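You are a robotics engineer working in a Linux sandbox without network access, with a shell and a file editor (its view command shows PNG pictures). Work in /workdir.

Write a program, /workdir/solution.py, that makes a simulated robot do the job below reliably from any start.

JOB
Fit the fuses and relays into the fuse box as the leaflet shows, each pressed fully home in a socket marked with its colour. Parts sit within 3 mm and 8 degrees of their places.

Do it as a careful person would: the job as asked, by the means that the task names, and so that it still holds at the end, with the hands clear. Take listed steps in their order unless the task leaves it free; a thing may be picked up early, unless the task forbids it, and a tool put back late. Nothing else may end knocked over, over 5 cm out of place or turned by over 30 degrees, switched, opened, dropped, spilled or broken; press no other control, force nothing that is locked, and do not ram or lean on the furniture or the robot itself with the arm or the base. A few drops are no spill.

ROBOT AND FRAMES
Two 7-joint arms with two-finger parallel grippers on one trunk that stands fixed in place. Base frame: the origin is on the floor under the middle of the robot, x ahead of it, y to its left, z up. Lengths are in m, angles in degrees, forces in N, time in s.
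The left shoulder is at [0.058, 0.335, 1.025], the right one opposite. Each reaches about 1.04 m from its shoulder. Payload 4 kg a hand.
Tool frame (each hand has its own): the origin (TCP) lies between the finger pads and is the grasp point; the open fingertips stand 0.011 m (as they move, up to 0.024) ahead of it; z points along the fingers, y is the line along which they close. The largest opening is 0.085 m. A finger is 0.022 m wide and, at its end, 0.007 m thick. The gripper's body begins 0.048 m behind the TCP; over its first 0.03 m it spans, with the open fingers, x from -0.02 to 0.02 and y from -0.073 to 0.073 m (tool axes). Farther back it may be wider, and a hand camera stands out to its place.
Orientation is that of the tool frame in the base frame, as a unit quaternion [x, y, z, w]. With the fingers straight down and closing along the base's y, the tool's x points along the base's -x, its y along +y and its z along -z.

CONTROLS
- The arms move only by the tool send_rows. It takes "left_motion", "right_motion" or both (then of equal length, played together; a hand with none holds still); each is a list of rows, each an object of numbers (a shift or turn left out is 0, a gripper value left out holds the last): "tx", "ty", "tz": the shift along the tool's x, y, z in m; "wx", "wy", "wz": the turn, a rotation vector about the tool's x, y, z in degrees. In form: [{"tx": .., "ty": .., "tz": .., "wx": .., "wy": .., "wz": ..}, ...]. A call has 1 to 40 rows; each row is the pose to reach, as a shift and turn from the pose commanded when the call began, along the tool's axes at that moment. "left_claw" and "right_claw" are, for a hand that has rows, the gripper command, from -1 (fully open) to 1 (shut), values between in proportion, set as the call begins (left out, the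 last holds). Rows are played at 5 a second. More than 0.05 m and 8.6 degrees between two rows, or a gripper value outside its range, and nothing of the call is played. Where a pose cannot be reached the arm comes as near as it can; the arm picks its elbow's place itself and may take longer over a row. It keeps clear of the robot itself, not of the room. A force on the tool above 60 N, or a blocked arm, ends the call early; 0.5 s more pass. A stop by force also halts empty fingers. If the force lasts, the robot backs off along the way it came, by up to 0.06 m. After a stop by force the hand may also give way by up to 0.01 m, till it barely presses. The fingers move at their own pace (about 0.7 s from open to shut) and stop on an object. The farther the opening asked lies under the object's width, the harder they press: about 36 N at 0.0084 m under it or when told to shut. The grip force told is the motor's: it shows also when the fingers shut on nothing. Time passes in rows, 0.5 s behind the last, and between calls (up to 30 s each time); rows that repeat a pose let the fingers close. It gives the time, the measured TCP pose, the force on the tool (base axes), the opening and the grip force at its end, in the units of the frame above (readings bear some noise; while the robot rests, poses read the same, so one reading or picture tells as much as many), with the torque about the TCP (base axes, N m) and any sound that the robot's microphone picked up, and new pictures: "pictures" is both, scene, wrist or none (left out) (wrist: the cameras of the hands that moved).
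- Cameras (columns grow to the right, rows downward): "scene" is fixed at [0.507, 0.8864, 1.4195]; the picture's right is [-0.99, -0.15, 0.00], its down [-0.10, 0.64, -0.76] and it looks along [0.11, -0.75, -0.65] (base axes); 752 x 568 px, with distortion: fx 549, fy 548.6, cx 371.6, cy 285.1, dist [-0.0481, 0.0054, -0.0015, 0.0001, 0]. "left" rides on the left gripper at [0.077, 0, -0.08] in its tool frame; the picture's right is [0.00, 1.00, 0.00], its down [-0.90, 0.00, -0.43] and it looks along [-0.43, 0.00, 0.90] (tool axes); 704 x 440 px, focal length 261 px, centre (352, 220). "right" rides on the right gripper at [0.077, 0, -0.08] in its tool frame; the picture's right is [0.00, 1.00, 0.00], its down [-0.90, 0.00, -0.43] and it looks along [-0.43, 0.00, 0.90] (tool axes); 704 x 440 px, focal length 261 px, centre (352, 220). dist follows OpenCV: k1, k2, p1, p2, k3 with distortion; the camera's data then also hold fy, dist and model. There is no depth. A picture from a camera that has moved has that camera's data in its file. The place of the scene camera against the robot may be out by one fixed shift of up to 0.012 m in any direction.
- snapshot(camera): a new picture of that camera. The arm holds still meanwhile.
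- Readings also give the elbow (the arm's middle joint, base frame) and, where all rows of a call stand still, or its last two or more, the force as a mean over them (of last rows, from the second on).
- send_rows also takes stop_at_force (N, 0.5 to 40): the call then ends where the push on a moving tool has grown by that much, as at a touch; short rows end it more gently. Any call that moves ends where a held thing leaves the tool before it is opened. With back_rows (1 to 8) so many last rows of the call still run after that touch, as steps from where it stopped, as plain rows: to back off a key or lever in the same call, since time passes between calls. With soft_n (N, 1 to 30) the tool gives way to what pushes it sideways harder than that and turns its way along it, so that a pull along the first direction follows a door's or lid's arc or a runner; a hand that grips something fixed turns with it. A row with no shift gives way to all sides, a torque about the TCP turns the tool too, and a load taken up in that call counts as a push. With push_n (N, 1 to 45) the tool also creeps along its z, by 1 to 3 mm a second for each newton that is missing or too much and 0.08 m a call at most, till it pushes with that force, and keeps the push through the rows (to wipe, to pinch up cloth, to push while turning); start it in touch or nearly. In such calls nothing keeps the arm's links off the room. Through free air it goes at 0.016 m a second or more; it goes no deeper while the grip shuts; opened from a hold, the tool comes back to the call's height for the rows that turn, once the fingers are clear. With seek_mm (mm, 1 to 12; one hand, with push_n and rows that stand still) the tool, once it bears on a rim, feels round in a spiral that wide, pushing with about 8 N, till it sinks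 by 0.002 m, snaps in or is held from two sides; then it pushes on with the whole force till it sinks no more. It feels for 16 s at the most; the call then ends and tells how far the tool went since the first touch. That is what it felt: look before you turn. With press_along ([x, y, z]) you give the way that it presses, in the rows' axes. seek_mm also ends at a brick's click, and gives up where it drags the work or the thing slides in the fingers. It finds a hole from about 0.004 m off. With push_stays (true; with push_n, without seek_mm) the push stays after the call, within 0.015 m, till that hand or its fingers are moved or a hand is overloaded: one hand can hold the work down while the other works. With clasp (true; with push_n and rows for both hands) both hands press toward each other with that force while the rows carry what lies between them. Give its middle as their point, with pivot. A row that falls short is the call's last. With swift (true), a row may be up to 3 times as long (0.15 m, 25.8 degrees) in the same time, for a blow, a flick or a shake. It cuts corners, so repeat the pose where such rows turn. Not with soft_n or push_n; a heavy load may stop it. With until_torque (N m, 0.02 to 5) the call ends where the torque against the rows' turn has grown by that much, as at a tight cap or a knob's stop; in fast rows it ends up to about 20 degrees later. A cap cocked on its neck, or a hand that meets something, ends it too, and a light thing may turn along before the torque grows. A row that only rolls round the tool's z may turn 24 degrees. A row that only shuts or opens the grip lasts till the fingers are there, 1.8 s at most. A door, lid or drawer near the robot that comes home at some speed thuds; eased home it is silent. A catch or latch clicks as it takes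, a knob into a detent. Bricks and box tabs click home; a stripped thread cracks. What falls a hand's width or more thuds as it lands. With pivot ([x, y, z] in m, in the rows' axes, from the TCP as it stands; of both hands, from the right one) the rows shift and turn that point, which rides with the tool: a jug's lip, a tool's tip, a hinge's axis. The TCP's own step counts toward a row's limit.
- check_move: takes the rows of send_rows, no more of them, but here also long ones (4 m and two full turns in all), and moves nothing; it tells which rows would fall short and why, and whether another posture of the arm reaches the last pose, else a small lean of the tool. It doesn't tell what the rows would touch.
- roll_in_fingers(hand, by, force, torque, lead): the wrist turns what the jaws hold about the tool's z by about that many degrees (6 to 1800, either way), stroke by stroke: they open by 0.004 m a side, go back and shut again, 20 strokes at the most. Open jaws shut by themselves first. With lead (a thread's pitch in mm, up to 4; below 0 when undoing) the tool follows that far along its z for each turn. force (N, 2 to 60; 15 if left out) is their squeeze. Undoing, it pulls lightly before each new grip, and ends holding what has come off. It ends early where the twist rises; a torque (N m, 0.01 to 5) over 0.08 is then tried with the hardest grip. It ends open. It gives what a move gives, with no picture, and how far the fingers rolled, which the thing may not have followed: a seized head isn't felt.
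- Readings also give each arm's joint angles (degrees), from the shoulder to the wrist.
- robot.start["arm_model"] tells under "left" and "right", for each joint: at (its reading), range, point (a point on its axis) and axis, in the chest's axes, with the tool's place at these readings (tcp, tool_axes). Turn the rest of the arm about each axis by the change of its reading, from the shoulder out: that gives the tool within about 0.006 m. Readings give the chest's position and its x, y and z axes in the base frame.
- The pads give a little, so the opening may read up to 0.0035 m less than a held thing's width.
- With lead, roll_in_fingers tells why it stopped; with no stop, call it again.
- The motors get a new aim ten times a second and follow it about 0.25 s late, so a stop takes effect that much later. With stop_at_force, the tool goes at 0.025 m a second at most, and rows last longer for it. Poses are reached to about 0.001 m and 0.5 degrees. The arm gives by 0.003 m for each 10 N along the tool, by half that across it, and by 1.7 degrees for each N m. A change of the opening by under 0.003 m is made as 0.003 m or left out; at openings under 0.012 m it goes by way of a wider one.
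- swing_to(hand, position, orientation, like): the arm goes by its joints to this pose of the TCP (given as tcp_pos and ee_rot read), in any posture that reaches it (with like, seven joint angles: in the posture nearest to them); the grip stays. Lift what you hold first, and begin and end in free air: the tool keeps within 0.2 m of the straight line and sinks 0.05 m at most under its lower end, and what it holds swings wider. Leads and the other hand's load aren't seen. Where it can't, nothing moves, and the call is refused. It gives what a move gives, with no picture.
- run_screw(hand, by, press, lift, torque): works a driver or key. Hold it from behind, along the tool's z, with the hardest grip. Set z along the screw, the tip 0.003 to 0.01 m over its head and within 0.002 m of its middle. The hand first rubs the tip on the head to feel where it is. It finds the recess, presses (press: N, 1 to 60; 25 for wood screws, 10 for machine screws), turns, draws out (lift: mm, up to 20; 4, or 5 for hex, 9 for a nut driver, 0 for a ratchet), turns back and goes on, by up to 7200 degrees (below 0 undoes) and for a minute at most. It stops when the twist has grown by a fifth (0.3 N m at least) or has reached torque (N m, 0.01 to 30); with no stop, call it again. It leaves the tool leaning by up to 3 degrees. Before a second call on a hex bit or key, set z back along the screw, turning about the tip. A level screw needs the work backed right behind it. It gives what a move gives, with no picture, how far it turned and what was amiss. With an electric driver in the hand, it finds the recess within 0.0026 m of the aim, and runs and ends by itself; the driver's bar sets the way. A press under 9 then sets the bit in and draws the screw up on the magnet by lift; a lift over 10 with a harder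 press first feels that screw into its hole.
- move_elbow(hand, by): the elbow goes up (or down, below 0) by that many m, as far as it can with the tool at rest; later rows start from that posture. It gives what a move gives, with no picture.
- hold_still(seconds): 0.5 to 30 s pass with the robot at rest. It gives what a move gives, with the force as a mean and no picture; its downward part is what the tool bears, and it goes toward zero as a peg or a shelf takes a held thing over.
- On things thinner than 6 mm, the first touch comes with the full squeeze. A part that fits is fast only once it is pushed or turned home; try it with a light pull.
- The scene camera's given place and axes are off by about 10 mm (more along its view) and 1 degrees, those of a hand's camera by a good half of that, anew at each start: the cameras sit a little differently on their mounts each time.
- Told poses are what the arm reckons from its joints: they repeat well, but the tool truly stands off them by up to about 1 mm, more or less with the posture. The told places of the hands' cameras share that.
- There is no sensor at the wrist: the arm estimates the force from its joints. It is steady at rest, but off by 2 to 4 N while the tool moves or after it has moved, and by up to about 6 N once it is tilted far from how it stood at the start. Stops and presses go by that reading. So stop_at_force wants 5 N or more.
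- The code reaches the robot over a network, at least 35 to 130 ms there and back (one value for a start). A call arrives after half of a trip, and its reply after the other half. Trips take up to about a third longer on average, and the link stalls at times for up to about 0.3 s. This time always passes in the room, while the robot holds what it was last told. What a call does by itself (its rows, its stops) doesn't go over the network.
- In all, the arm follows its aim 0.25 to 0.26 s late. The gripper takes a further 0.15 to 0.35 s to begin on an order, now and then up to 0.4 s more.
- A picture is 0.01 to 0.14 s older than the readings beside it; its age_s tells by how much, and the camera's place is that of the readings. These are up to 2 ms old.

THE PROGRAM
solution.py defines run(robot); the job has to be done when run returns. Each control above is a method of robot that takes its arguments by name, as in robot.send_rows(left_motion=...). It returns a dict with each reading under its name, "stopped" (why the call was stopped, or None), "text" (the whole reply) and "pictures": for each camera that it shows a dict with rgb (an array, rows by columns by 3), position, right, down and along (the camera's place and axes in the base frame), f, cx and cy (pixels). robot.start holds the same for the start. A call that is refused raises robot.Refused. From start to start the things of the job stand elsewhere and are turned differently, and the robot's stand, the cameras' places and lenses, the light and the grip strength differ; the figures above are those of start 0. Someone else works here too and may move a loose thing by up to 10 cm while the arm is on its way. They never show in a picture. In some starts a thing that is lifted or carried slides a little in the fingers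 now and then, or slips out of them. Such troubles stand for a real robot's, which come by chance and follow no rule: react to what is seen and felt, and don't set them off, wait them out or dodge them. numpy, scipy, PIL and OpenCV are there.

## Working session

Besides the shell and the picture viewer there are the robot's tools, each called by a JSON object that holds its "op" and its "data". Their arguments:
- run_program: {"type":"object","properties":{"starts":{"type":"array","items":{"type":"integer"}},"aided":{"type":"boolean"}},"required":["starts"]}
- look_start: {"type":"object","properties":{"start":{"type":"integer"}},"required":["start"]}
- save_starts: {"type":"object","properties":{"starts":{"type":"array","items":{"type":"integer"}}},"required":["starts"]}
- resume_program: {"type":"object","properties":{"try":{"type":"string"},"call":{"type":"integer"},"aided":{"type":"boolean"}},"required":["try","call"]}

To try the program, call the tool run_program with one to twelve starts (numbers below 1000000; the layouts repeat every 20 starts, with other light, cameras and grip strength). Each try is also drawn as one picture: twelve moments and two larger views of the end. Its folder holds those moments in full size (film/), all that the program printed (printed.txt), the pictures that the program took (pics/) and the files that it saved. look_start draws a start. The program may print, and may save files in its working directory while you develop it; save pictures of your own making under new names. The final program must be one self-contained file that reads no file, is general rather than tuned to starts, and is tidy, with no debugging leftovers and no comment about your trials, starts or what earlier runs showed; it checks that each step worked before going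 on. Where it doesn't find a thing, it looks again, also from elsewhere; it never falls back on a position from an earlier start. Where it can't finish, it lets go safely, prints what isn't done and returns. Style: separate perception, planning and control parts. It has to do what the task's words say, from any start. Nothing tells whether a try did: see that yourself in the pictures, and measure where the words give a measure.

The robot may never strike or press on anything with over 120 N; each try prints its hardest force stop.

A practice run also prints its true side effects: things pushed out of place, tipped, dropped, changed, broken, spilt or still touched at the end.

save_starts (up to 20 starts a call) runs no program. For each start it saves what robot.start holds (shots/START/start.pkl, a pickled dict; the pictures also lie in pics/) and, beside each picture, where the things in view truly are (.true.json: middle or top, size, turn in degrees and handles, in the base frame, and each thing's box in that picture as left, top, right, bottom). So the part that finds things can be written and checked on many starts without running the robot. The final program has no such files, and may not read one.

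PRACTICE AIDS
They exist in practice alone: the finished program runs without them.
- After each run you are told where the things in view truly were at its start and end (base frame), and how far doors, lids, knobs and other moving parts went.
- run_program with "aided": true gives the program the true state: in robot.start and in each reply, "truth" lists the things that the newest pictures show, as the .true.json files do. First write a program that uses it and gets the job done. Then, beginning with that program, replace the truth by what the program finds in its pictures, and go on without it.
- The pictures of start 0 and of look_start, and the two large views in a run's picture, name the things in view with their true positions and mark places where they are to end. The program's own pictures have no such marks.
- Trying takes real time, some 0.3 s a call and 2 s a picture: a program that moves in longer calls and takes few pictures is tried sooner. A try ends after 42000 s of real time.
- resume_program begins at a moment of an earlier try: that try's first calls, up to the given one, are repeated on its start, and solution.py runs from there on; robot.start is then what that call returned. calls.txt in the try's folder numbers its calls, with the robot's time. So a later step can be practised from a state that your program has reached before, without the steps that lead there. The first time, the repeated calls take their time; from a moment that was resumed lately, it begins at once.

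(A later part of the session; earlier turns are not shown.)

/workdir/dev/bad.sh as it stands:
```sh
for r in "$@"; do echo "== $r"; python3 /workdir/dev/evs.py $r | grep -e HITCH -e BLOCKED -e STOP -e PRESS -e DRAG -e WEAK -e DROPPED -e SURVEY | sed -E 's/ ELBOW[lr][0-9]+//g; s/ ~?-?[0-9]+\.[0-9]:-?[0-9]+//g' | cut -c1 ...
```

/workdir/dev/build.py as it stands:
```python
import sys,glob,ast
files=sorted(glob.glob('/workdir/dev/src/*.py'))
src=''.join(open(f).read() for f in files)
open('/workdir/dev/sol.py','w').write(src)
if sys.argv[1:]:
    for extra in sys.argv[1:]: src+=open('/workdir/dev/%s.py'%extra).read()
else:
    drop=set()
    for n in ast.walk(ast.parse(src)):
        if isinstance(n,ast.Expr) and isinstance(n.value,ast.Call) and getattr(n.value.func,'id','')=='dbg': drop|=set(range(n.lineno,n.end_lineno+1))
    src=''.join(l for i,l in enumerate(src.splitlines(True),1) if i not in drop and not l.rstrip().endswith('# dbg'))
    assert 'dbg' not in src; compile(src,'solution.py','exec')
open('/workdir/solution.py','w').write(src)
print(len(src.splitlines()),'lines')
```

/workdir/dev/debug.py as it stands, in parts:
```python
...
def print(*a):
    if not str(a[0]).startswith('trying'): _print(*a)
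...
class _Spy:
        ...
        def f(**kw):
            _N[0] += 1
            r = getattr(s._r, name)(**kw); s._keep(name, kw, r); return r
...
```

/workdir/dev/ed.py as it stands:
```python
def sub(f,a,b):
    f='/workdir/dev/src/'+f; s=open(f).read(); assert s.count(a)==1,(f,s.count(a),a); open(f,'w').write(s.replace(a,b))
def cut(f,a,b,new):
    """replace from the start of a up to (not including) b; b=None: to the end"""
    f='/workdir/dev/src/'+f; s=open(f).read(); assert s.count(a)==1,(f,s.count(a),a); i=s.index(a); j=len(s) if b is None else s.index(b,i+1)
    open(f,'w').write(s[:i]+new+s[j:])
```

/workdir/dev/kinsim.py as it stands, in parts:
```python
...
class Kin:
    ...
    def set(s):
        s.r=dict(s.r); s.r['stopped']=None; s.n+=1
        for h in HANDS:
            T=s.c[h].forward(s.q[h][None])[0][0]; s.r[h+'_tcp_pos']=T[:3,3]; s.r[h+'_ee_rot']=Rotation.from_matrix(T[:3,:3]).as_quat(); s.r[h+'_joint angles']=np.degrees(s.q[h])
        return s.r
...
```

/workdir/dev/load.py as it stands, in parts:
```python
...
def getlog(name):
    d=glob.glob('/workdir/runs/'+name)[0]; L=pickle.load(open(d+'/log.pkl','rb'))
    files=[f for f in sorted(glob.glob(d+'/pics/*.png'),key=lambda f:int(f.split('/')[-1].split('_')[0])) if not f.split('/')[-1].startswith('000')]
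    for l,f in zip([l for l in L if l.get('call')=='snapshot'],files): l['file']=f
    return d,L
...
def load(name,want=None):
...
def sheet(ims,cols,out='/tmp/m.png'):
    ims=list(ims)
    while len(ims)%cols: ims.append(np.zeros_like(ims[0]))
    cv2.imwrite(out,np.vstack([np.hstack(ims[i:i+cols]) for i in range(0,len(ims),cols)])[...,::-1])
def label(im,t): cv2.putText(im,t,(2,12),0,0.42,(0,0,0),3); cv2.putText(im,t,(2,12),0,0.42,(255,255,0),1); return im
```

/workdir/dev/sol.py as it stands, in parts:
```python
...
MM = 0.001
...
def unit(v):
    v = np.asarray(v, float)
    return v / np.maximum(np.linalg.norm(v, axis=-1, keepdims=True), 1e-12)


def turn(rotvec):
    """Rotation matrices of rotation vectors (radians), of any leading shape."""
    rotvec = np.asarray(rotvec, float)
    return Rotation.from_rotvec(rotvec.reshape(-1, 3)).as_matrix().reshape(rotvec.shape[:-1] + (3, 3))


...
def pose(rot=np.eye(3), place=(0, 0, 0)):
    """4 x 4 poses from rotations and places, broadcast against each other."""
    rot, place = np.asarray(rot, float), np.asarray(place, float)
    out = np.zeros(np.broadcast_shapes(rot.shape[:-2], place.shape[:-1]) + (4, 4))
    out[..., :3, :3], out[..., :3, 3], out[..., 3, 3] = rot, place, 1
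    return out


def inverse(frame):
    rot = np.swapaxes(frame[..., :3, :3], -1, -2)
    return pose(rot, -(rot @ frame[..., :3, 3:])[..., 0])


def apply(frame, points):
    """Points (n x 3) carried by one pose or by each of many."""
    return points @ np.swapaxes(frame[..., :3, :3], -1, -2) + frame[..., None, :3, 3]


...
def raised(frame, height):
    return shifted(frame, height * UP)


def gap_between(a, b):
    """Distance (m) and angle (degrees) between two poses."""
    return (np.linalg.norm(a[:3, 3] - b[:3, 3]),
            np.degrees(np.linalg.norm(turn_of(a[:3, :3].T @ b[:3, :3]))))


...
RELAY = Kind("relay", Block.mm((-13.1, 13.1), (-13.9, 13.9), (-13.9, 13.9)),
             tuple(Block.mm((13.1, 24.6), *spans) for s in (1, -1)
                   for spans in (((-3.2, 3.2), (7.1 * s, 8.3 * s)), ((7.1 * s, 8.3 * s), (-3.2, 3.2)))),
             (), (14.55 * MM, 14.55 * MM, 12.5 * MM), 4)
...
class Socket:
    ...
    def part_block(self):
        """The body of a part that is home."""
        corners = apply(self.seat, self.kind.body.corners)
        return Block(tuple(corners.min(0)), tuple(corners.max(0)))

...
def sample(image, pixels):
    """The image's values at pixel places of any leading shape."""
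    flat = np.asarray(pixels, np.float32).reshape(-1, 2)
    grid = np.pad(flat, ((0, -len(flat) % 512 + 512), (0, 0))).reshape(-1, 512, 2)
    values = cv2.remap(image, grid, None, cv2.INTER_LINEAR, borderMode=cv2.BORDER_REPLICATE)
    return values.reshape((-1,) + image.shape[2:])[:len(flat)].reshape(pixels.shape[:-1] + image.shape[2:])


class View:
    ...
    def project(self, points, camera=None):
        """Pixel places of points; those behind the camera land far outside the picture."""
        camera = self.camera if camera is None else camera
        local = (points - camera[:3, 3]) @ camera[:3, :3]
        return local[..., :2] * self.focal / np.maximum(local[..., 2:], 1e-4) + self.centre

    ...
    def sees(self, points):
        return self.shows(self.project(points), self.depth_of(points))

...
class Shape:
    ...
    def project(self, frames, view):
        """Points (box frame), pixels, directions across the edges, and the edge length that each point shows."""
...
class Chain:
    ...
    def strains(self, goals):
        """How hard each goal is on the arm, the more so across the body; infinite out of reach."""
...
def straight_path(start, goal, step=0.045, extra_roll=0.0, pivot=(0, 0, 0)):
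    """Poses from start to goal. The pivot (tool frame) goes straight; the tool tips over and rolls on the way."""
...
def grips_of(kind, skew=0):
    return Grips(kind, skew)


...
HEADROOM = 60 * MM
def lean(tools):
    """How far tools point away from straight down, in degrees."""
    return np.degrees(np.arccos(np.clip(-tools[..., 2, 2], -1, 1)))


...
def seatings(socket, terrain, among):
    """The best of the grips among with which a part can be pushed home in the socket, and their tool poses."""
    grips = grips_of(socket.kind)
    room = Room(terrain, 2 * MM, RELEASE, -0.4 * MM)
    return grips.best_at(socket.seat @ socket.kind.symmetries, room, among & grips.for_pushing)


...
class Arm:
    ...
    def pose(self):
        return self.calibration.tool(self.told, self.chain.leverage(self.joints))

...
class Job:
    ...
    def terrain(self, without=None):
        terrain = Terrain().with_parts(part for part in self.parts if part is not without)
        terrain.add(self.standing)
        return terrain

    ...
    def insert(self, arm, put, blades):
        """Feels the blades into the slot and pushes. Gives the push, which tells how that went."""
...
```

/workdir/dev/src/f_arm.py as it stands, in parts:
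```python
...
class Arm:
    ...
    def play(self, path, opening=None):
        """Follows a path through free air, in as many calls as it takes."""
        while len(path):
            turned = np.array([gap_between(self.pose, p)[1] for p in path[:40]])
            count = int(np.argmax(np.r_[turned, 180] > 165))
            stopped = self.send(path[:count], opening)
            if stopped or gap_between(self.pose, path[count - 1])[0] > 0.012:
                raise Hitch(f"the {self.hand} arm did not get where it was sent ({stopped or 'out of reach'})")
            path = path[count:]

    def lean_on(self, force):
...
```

```bash
cd /workdir && export OMP_NUM_THREADS=1 OPENBLAS_NUM_THREADS=1; cat > dev/tops.py <<'E'
import sys; sys.path.insert(0,'/workdir/dev')
from load import *
ims=[]
for name in sys.argv[1:]:
    L=getlog(name)[1]
    ns=[l['n'] for l in L if l.get('tag')=='box_view'][-40:]
    job,V=load(name,want=set(ns)|{n-1 for n in ns})
    S=job.sockets[:4]; row=[]
    for s in S:
        top=np.array([*s.place,s.part_block.high[2]])
        def q(v):
            d=v.camera[:3,3]-top; return d[2]/np.linalg.norm(d)**3*v.sees(top+0.012*np.array([[1,1,0],[-1,1,0],[1,-1,0],[-1,-1,0]])).all()
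        v=max(V,key=q)
        xs=np.arange(0.02,-0.02,-0.00022)
        g=np.stack(np.meshgrid(xs,xs,[0.0],indexing='ij'),-1)[:,:,0]+top
        row.append(label(np.uint8(sample(v.rgb.astype(np.float32),v.project(g))).copy(),name[-3:]))
    ims+=row[::-1]
sheet(ims,8)
E
python3 dev/tops.py 022_start404 022_start405 022_start414 022_start419 022_start412 022_start418; bash dev/bad.sh 022_start408 022_start413 022_start414 022_start418
```

```text
== 022_start408
 SURVEY@87:18 
104 DRAG yellow fuse l (84 166 -8)[h-15 t25 up>h-15 t25 up] hov0.81 0.2mm 0d low z1.1 drag(23.7 -4.8 1.6) SURVEY@129:18 
235 MOVE green relay l (119 -213 -14)[h-59 t36 up>h-0 t36 up] hov0.33 11.7mm 90d HITCH@243 the green relay is not where it was seen SURVEY@261:16 
525 FIT blue large fuse r (57 -200 -18)[h0 t60 up>h90 t30 dn] hov0.66 0.8mm 1d low z-0.4 w28.0/28.2 tug5.2 STOP@540 HITCH@540 the right arm did not get where it was sent (stopped in row 13 (right  SURVEY@557:11 
557 MOVE blue large fuse r (-43 -171 -14)[h151 t6 up>h-0 t6 up] hov0.61 0.2mm 0d low z0.4 w28.4/28.2 tug5.0 STOP@572 HITCH@572 the right arm did not get where it was sent (stopped in row 19 (right  SURVEY@588:11 
== 022_start413
 SURVEY@94:18 
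687 MOVE yellow fuse l (65 379 -15)[h80 t0 dn>h31 t0 dn] hov0.72 1.4mm 0d low z0.3 w14.7/19.0 HITCH@698 the yellow fuse could not be taken as planned SURVEY@714:4 
== 022_start414
 SURVEY@93:18 
191 FIT green relay r (-43 -293 -7)[h86 t48 up>h0 t42 dn] hov0.78 1.1mm 0d low z0.8 w27.9/27.8 tug5.6 STOP@207 HITCH@207 the right arm did not get where it was sent (stopped in row 11 (right  SURVEY@223:16 
259 FIT grey relay r (-132 -250 -14)[h69 t54 up>h0 t36 dn] hov0.80 0.7mm 1d low z-0.2 w27.9/27.8 tug4.8 r109 l85 aim@279 0.71 (-0.1 0.1 -0.4)(0.0 -0.4 -0.0) STOP@292 BLOCKED miss(-0.1 0.2 4.6) tug0.1 r113 l75 seat 4.7 0.78* PRESS*(1.0 1.5 1.5) 
827 DRAG tan fuse l (-152 407 -8)[h-15 t25 up>h-15 t25 up] hov0.79 0.9mm 0d low z0.7 drag(25.2 -7.2 -0.3) SURVEY@849:3 
849 DRAG tan fuse l (-144 407 -8)[h-30 t25 up>h-30 t25 up] hov0.79 0.5mm 0d low z0.5 drag(19.8 -10.1 0.7) SURVEY@871:3 
969 MOVE red fuse l (74 167 -14)[h47 t10 up>h-15 t10 up] hov0.79 0.7mm 0d low z0.6 w24.9/25.4 tug4.3 STOP@982 HITCH@982 the left arm did not get where it was sent (stopped in row 4 (left han SURVEY@999:1 
== 022_start418
 SURVEY@94:18 
385 MOVE orange large fuse r (82 -241 -14)[h83 t12 up>h-120 t12 up] hov0.78 0.7mm 0d low z0.6 w28.1/28.2 tug5.5 HITCH@400 the right arm refused: row 1 steps farther than a row can; nothing mov lai z-0.1 SURVEY@423:12 
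747 FIT yellow fuse l (-133 374 -18)[h-60 t60 up>h-90 t30 dn] hov0.80 0.9mm 1d low z-0.2 w19.2/19.0 tug4.9 l181 r140 aim@767 0.64 (0.2 0.2 -0.4)(0.0 -0.2 0.0) BLOCKED miss(1.2 0.2 5.4) tug5.0 l191 r135 aim@778 0.62 (-0.0 0.0 -0.0)(0.0 -0.2 0.0)* IN miss(0.6 -0.4 -0.3) l220 r165 seat 0.1 0.71 
```

View /tmp/m.png

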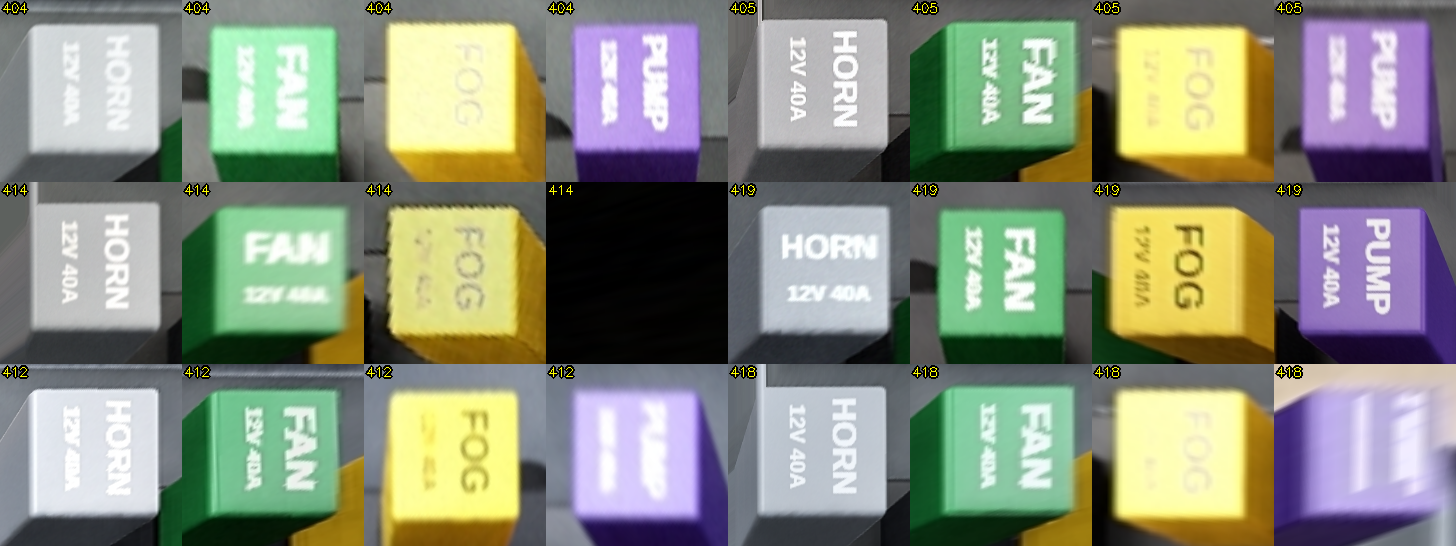

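```bash
cd /workdir && export OMP_NUM_THREADS=1 OPENBLAS_NUM_THREADS=1; cat > dev/tops2.py <<'E'
import sys; sys.path.insert(0,'/workdir/dev')
from load import *
ims=[]
def face(v,fr,n=96):
    s=np.linspace(-0.016,0.016,n); g=np.stack(np.meshgrid([-0.0131],s,s,indexing='ij'),-1)[0]
    P=apply(fr,g.reshape(-1,3)).reshape(n,n,3)
    im=np.uint8(sample(v.rgb.astype(np.float32),v.project(P))).copy()
    d=v.camera[:3,3]-apply(fr,np.array([[-0.0131,0,0]]))[0]
    return label(im,'%.0f %.0f'%(np.degrees(np.arcsin(-unit(d)@fr[:3,0])),np.linalg.norm(d)*1e3))
def qual(v,fr):
    top=apply(fr,np.array([[-0.0131,0,0]])); d=v.camera[:3,3]-top[0]
    return (-d@fr[:3,0])/np.linalg.norm(d)**2*v.sees(top)[0]
for name in sys.argv[1:]:
    L=getlog(name)[1]
    sv=[l['n'] for l in L if l.get('tag')=='survey'][:16]
    hov=[l for l in L if l.get('tag')=='hover' and l['kind']=='relay']
    aims=[l for l in L if l.get('tag')=='aim' and l['kind']=='relay']
    snaps=[l['n'] for l in L if l.get('call')=='snapshot']
    prev=lambda n,k:[m for m in snaps if m<=n][-k:]
    P=[p for p in [l for l in L if l.get('tag')=='parts'][0]['parts'] if p[0]=='relay']
    job,V=load(name,want=set(sv+sum((prev(l['n'],2) for l in hov+aims),[]))); D={v.n:v for v in V}
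    for col in ('purple','yellow','green','grey'):
        fr=[p[1] for p in P if p[4]==col][0]
        best=sorted((D[n] for n in sv),key=lambda v:-qual(v,fr))[:2]
        h=[l for l in hov if l['colour']==col][-1]; a=[l for l in aims if l['n']>h['n']][0]
        ims+=[face(v,fr) for v in best]+[face(D[n],h['frame']) for n in prev(h['n'],2)]+[face(D[n],a['frame']) for n in prev(a['n'],2)]
sheet(ims,12)
E
python3 dev/tops2.py 022_start404 022_start405 022_start414 022_start419 022_start412
```

```text
(no output)
```

View /tmp/m.png

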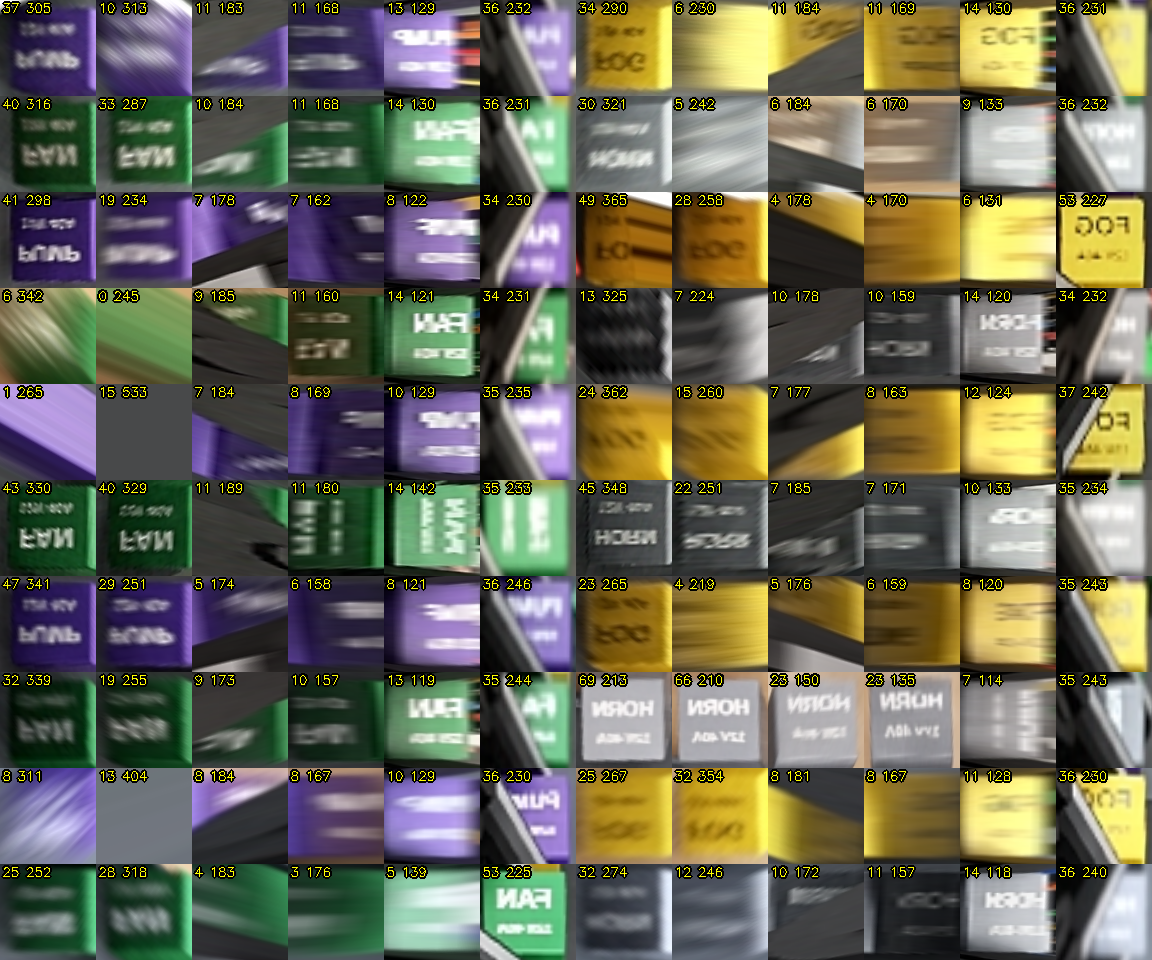

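```bash
cd /workdir && export OMP_NUM_THREADS=1 OPENBLAS_NUM_THREADS=1; sed -n 40,200p dev/kinsim.py; cat > /tmp/seat.py <<'E'
import sys; sys.path.insert(0,'/workdir/dev')
from load import *
for name in ('021_start300','022_start411','022_start413','022_start408','022_start404'):
    job,_=load(name,want=set()); print(name,(inverse(job.arms[0].chain.base)[:3,3]).round(2).tolist())
    g=grips_of(RELAY); job.parts=[]
    for s in job.sockets[:4]:
        grip,puts=seatings(s,job.terrain(),g.drops<0.5*MM)
        head=np.round(np.degrees(np.arctan2(puts[:,1,2],puts[:,0,2]))/90)%4*90; out=[]
        for h in (0,90,270,180):
            for a in job.arms:
                m=head==h
                st=np.maximum(a.chain.strains(puts[m]),a.chain.strains(raised(puts[m],HEADROOM))) if m.any() else np.array([np.inf])
                ok=np.isfinite(st)
                if ok.any(): out.append('%s%d:%.1f(lean %.0f-%.0f)'%(a.hand[0],h,st.min(),lean(puts[m])[ok].min(),lean(puts[m])[ok].max()))
        print('  ',s.colour,*out); s.filled=True
E
python3 /tmp/seat.py
```

```text
        for _ in range(100):
            _,J=c.jacobian(q); n=np.linalg.svd(J[0])[2][-1]; z=lambda q:c.forward(q)[1][0,3,2]
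            q2=c.solve(G,max((q+0.04*n,q-0.04*n),key=z),2,0.0)
            if z(q2[0])<=z(q) or q2[1][0]>1e-3: break
            q=q2[0]
        s.q[hand]=q[0]; return s.set()
    def swing_to(s,hand,position,orientation,like):
        s.q[hand]=np.radians(like); return s.set()
def simulate(k):
    c=pickle.load(open(f'/workdir/dev/cache/{k}.pkl','rb')); old,_=load(c['name'],want=[]); rb=Kin(old.arms[0].robot.start); rb.start=rb.r
    LOG=[]; sol.dbg=lambda tag,**kw: LOG.append(dict(tag=tag,n=rb.n,**copy.deepcopy(kw))); sol.print=lambda *a:None if a[0].startswith('try') else print(*a)
    class J(Job):
        def find_box(s,arm):
            for a,o in zip(s.arms,old.arms): a.calibration=Calibration(o.chain.base); a.chain.base=o.chain.base
        def calibrate(s,arm): pass
        def renew_parts(s,*a):
            if not s.parts and not s.surveys: s.parts=[Part(KN[n],f,q,p,col) for n,f,q,p,col in c['parts']]
            s.surveys+=1
        def take(s,plan): rb.width=plan.width; Job.take(s,plan); rb.width=0
        def drag(s,plan):
            rb.width=0; Job.drag(s,plan); plan.part.frame=shifted(plan.part.frame,(plan.put-plan.pick)[:3,3])
        def box_views(s,*a): return {}
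        def plug_in(s,socket): s.in_hand.arm.glide(s.in_hand.put); return True
        def inspect(s,*a): pass
    Arm.look=lambda s:None; Job.view_of_parts=lambda s,a:None; sol.relocate=lambda p,v:p.frame; sol.paint=lambda *a:0; sol.locate_seated=lambda *a:(0,1)
    t=time.time(); job=J(rb); job.work(); job.finish()
    return job,LOG,rb,time.time()-t
if __name__=='__main__':
    verbose='-v' in sys.argv
    for k in [int(a) for a in sys.argv[1:] if a!='-v']:
        job,LOG,rb,t=simulate(k); N=lambda f:sum(map(f,LOG))
        print('start',k,'cpu %.0f calls %d rows %d'%(t,rb.n,rb.rows),'moves',N(lambda l:l.get('what')=='move'),'drags',N(lambda l:l.get('what')=='drag'),'swings',N(lambda l:l['tag']=='swing'),'elbows',N(lambda l:'ELBOW' in l.get('text','')),'nowatch',N(lambda l:'NOWATCH' in l.get('text','')),'short',N(lambda l:'short' in l.get('text','')),'hitches',[l['why'][-25:] for l in LOG if l['tag']=='hitch'],flush=True)
        if verbose: print(evs.lines([l for l in LOG if l['tag'] in('plan','note','swing','hitch')]))
021_start300 [0.69, 0.07, 0.78]
   purple l0:0.2(lean 30-48) r0:0.2(lean 30-48) r90:0.5(lean 30-48) l270:0.5(lean 30-48)
   yellow l0:0.3(lean 30-48) r0:0.2(lean 30-48) r90:0.5(lean 36-48) l270:0.5(lean 30-48)
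   green l0:0.3(lean 30-48) r0:0.2(lean 30-48) l270:0.5(lean 30-48)
   grey l0:0.4(lean 30-48) r0:0.4(lean 36-48) l270:0.6(lean 30-48)
022_start411 [0.74, 0.12, 0.78]
   purple l0:0.2(lean 30-48) r0:0.2(lean 30-48)
   yellow l0:0.3(lean 30-48) r0:0.3(lean 30-48)
   green l0:0.4(lean 30-48) r0:0.6(lean 42-48)
   grey l0:0.4(lean 30-48)
022_start413 [0.69, -0.13, 0.78]
   purple l0:1.1(lean 48-48) r0:0.4(lean 30-48) r90:0.6(lean 30-48)
   yellow l0:0.4(lean 36-48) r0:0.4(lean 30-48) r90:0.5(lean 30-48)
   green l0:0.2(lean 30-48) r0:0.3(lean 30-48) r90:0.5(lean 30-36) l270:0.8(lean 42-48)
   grey l0:0.2(lean 30-48) r0:0.3(lean 30-48) r90:0.6(lean 30-36) l270:0.6(lean 36-48)
022_start408 [0.69, 0.17, 0.78]
   purple l0:0.3(lean 30-48) r0:0.2(lean 30-48) r90:0.7(lean 42-48) l270:0.5(lean 30-48)
   yellow l0:0.3(lean 30-48) r0:0.3(lean 30-48) r90:1.2(lean 48-48) l270:0.5(lean 30-48)
   green l0:0.4(lean 30-48) r0:0.8(lean 42-48) l270:0.6(lean 30-48)
   grey l0:0.5(lean 30-48) l270:0.7(lean 30-48)
022_start404 [0.69, -0.03, 0.78]
   purple l0:0.2(lean 30-48) r0:0.3(lean 30-48) r90:0.5(lean 30-48) l270:1.0(lean 48-48)
   yellow l0:0.2(lean 30-48) r0:0.3(lean 30-48) r90:0.5(lean 30-48) l270:0.6(lean 36-48)
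   green l0:0.2(lean 30-48) r0:0.2(lean 30-48) r90:0.7(lean 30-36) l270:0.5(lean 30-48)
   grey l0:0.3(lean 30-48) r0:0.2(lean 30-48) r90:1.1(lean 36-36) l270:0.5(lean 30-48)
```

```bash
cd /workdir && export OMP_NUM_THREADS=1 OPENBLAS_NUM_THREADS=1; python3 - <<'E'
import sys; sys.path.insert(0,'dev')
from load import *
for d in sorted(glob.glob('runs/02[12]_*')):
    L=pickle.load(open(d+'/log.pkl','rb'))
    for l in L:
        if l.get('call') and l['reply'].get('stopped'): print(d[5:],l['n'],l['reply']['stopped'][:150])
L=getlog('022_start418')[1]
for l in L:
    if l.get('call')=='send_rows' and 396<=l['n']<=400:
        r=l['args']['right_motion']; print(l['n'],len(r),np.round(list(r[0].values()),3),np.round(list(r[-1].values()),3))
        R=np.array([list(x.values()) for x in r]); T=pose(turn(np.radians(R[:,3:])),R[:,:3]); print(np.round([gap_between(a,b) for a,b in zip(T,T[1:])],3).T*[[1e3],[1]])
E
python3 dev/show.py 022_start414 283 300 | cut -c1-220
```

```text
021_start302 389 stopped in row 3 (right hand): the arm was blocked; the commanded pose is now the measured one
021_start302 426 stopped in row 3 (right hand): the arm was blocked; the commanded pose is now the measured one
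021_start303 467 stopped in row 5 (right hand): the held thing left the tool; the commanded pose is now the measured one
021_start306 254 stopped in row 3 (right hand): the arm was blocked; the commanded pose is now the measured one
021_start307 106 stopped in row 8 (left hand): the held thing left the tool; the commanded pose is now the measured one
021_start309 255 stopped in row 3 (right hand): the arm was blocked; the commanded pose is now the measured one
021_start310 367 stopped in row 4 (right hand): the held thing left the tool; the commanded pose is now the measured one
021_start310 782 stopped in row 3 (left hand): the held thing left the tool; the commanded pose is now the measured one
021_start316 275 stopped in row 3 (left hand): the arm was blocked; the commanded pose is now the measured one
021_start316 398 stopped in row 5 (right hand): the held thing left the tool; the commanded pose is now the measured one
021_start317 330 stopped in row 4 (right hand): the held thing left the tool; the commanded pose is now the measured one
022_start408 540 stopped in row 13 (right hand): the held thing left the tool; the commanded pose is now the measured one
022_start408 572 stopped in row 19 (right hand): the held thing left the tool; the commanded pose is now the measured one
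022_start411 213 stopped in row 3 (right hand): the arm was blocked; the commanded pose is now the measured one
022_start414 207 stopped in row 11 (right hand): the held thing left the tool; the commanded pose is now the measured one
022_start414 292 stopped in row 3 (right hand): the arm was blocked; the commanded pose is now the measured one
022_start414 982 stopped in row 4 (left hand): the held thing left the tool; the commanded pose is now the measured one
396 3 [ 0.  -0.  -0.   0.   0.2 -0.4] [ 0.  -0.  -0.   0.   0.2 -0.4]
[[3. 0.]
 [0. 0.]]
397 4 [ 0.  0. -0.  0.  0.  0.] [ 0.  0. -0.  0.  0.  0.]
[[13.  9.  4.]
 [ 0.  0.  0.]]
399 20 [-0.  -0.  -0.   0.1 -0.9  8.1] [ -0.2  -0.1  -0.  -25.5  -9.5 160.8]
[[9.  9.  9.  9.  9.  9.  9.  9.  9.  9.  9.  9.  9.  9.  9.  9.  9.  9.  9. ]
 [8.2 8.2 8.2 8.2 8.2 8.2 8.2 8.2 8.2 8.2 8.2 8.2 8.2 8.2 8.2 8.2 8.2 8.2 8.2]]
283 send_ r 11 t 377.5 [730.4  59.5 831.9] F [-2.5 -0.9  5. ] w 27.9 q [ 35  59  -8  63  48  38 109] {}  
   # push {'sunk': np.float64(0.004), 'force': '[-2.2 -0.4  6.5]', 'off': '[ 0.1  0.1 -4. ]', 'turn': np.float64(0.2702), 'snapped': 'False', 'sway': 0.003}
284 send_ r 3 t 378.7 [730.3  59.6 831.5] F [-2.5 -1.8  8. ] w 27.9 q [ 35  59  -8  63  48  38 109] {}  
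   # push {'sunk': np.float64(0.0044), 'force': '[-2.2 -1.3  9.5]', 'off': '[-0.   0.2 -4.4]', 'turn': np.float64(0.2443), 'snapped': 'False', 'sway': 0.0}
285 send_ r 3 t 379.9 [730.2  59.4 830.8] F [-3.  -0.4 10.3] w 27.9 q [ 35  59  -7  63  48  38 108] {}  
   # push {'sunk': np.float64(0.0051), 'force': '[-2.7  0.1 11.8]', 'off': '[-0.1  0.  -5.1]', 'turn': np.float64(0.5343), 'snapped': 'False', 'sway': 0.0}
286 send_ r 3 t 381.0 [730.4  59.4 829.9] F [-1.1 -1.  13.6] w 27.9 q [ 35  59  -8  63  48  38 109] {}  
   # push {'sunk': np.float64(0.006), 'force': '[-0.8 -0.5 15.1]', 'off': '[ 0.1  0.  -6. ]', 'turn': np.float64(0.3362), 'snapped': 'False', 'sway': 0.0}
287 send_ r 3 t 382.2 [730.4  59.5 829.5] F [-2.9 -2.  16.9] w 27.9 q [ 35  59  -8  63  48  38 109] {}  
   # push {'sunk': np.float64(0.0064), 'force': '[-2.6 -1.5 18.4]', 'off': '[ 0.1  0.1 -6.4]', 'turn': np.float64(0.3953), 'snapped': 'False', 'sway': 0.0}
288 send_ r 3 t 383.4 [730.3  59.6 829. ] F [-0.1 -0.8 18.8] w 27.9 q [ 35  59  -7  63  48  38 108] {}  
   # push {'sunk': np.float64(0.0069), 'force': '[ 0.2 -0.3 20.3]', 'off': '[-0.   0.2 -6.9]', 'turn': np.float64(0.4971), 'snapped': 'False', 'sway': 0.0}
289 send_ r 3 t 384.5 [730.6  59.4 828.5] F [-2.4 -2.5 24.6] w 27.9 q [ 35  59  -8  63  48  38 109] {}  
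   # push {'sunk': np.float64(0.0074), 'force': '[-2.1 -2.  26.1]', 'off': '[ 0.3  0.  -7.4]', 'turn': np.float64(0.414), 'snapped': 'False', 'sway': 0.0}
290 send_ r 3 t 385.7 [730.3  59.5 828.3] F [-2.1 -2.1 27.3] w 27.9 q [ 35  59  -8  63  48  38 109] {}  
   # push {'sunk': np.float64(0.0076), 'force': '[-1.8 -1.6 28.8]', 'off': '[-0.   0.1 -7.6]', 'turn': np.float64(0.4985), 'snapped': 'False', 'sway': 0.0}
291 send_ r 3 t 386.9 [730.3  59.4 827.9] F [-0.4 -1.3 30. ] w 27.9 q [ 35  59  -7  63  48  38 108] {}  
   # push {'sunk': np.float64(0.008), 'force': '[-0.1 -0.8 31.5]', 'off': '[-0.  0. -8.]', 'turn': np.float64(0.426), 'snapped': 'False', 'sway': 0.0}
292 send_ r 3 t 388.5 [730.3  59.5 827.3] F [-2.8 -2.3  2.1] w 27.9 q [ 35  59  -8  63  48  38 108] {} stopped in row 3 (right hand): the arm was blocked; the commanded pose is now the measured one 
   # push {'sunk': np.float64(0.0086), 'force': '[-2.5 -1.8  3.6]', 'off': '[-0.   0.1 -8.6]', 'turn': np.float64(0.4258), 'snapped': 'False', 'sway': 0.0}
   # inserted {'socket': 'grey relay (step 2)', 'entered': 'False', 'snapped': 'False', 'miss': '[-0.1  0.2  4.6]', 'lean': np.float64(35.6185), 'opening': 0.0279}
293 send_ r 3 t 389.7 [730.5  59.6 827.4] F [-2.4 -1.4 -6.8] w 27.9 q [ 35  59  -8  63  48  38 109] {}  
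   # note {'text': 'tug0.1'}
294 send_ r 2 t 390.6 [730.6  59.6 827.5] F [-5.4 -3.3 -3.6] w 27.9 q [ 35  59  -8  62  48  39 109] {}  
295 send_ r 3 t 392.6 [730.7  59.6 827.7] F [-0.7 -0.8 -0.9] w 32.8 q [ 35  59  -8  62  48  39 109] {'right_claw': 0.23}  
296 send_ r 4 t 394.0 [730.8  59.4 867.4] F [-0.2  0.5 -2.4] w 32.8 q [ 34  56 -10  61  46  43 112] {}  
297 snap right
298 snap left
   # box_view {'hand': 'right', 'guess': 'T[-76.6  90.8 106.9]', 'camera': 'T[-76.6  90.9 106.7]', 'edges': '113', 'back': '1'}
   # learn {'hand': 'right', 'state': '[ 0. -0. -0.  0.  0. -0.  0. -0. -0.  0.  0.  0. -0.  0. -0.  0.  0. -0.  0.]', 'guessed': 'T[-691.4   30.9 -780. ]'}
   # box_view {'hand': 'left', 'guess': 'T[ 51.5 281.3 192.5]', 'camera': 'T[ 51.9 281.9 192.8]', 'edges': '75', 'back': '0'}
   # learn {'hand': 'left', 'state': '[ 0.  0. -0. -0. -0. -0.  0. -0. -0.  0.  0.  0. -0.  0.  0. -0. -0. -0.  0.]', 'guessed': 'T[-691.4   30.9 -780. ]'}
   # seated {'result': '(np.float64(0.00471108162782), np.float64(0.7844254605426709))'}
299 check right 23 every row is in reach
300 send_ r 23 t 399.6 [ 419.7 -500.5  979.4] F [0.  0.1 0. ] w 32.8 q [-47  10  -9 112 -21  50  76] {}  
```

```bash
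cd /workdir && export OMP_NUM_THREADS=1 OPENBLAS_NUM_THREADS=1; python3 - <<'E'
import sys; sys.path.insert(0,'dev')
from ed import *
sub('f_arm.py','''            path = path[count:]
''','''            path = [*straight_path(self.pose, path[count]), *path[count + 1:]] if count < len(path) else []
''')
from load import *
for d in sorted(glob.glob('runs/018_*')+glob.glob('runs/02[012]_*')):
    L=pickle.load(open(d+'/log.pkl','rb')); F=[]; out=[]
    for l in L:
        if l.get('tag')=='push': F.append(l['force'][2])
        if l.get('tag') in('inserted','pressed'):
            if 'relay' in l['socket']: out.append('%s%.0f%s'%('P' if l['tag']=='pressed' else '',max(F or [0]),'' if l['snapped'] else '!'))
            F=[]
    print(d[5:8]+d[14:],*out,end=' | ')
E
```

```text
018101 30 25 23 9! P37 | 018105 21 22 27 29 | 018107 | 018108 31 25 28 18 | 018110 33 30 22 26! P13 | 018111 24 30! P30! P0 23! P38 23 | 018112 18 27 29 33 | 018115 31 18 31 29 | 018118 21 28 25 23 | 018119 25 23 32 29! P39 | 020200 29 29 25 30! P34 | 020202 30 28 33 27 | 020203 27 29 28 | 020204 24 33 27 22 | 020206 34 30 28 | 020207 31 23 28 26 | 020208 22 27 26 20 | 020213 26 21 25 32 | 020214 21 20 29 24 | 020216 25 32 23 20 | 021300 26 26 23 22 | 021301 25 22 21 30 | 021302 27 29 31 29! P39 | 021303 27 35 23 23 | 021306 29 26 29 29 | 021307 31 21 30 31 | 021309 26 25 28 24! P33 | 021310 32 24 19 26 | 021316 29 21 23 38! 23 | 021317 31 22 22 32 | 022404 27 19 29 21 | 022405 18 25 24 28 | 022408 25 22 29 22 | 022411 26 27 23 24 | 022412 31 27 19 28 | 022413 29 26 29 23 | 022414 32 24 28 31! P32 | 022415 25 26 30 24 | 022418 32 21 25 27 | 022419 34 22 32 22 | 
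```

```bash
cd /workdir && python3 dev/build.py debug stress
```

```text
2467 lines
```

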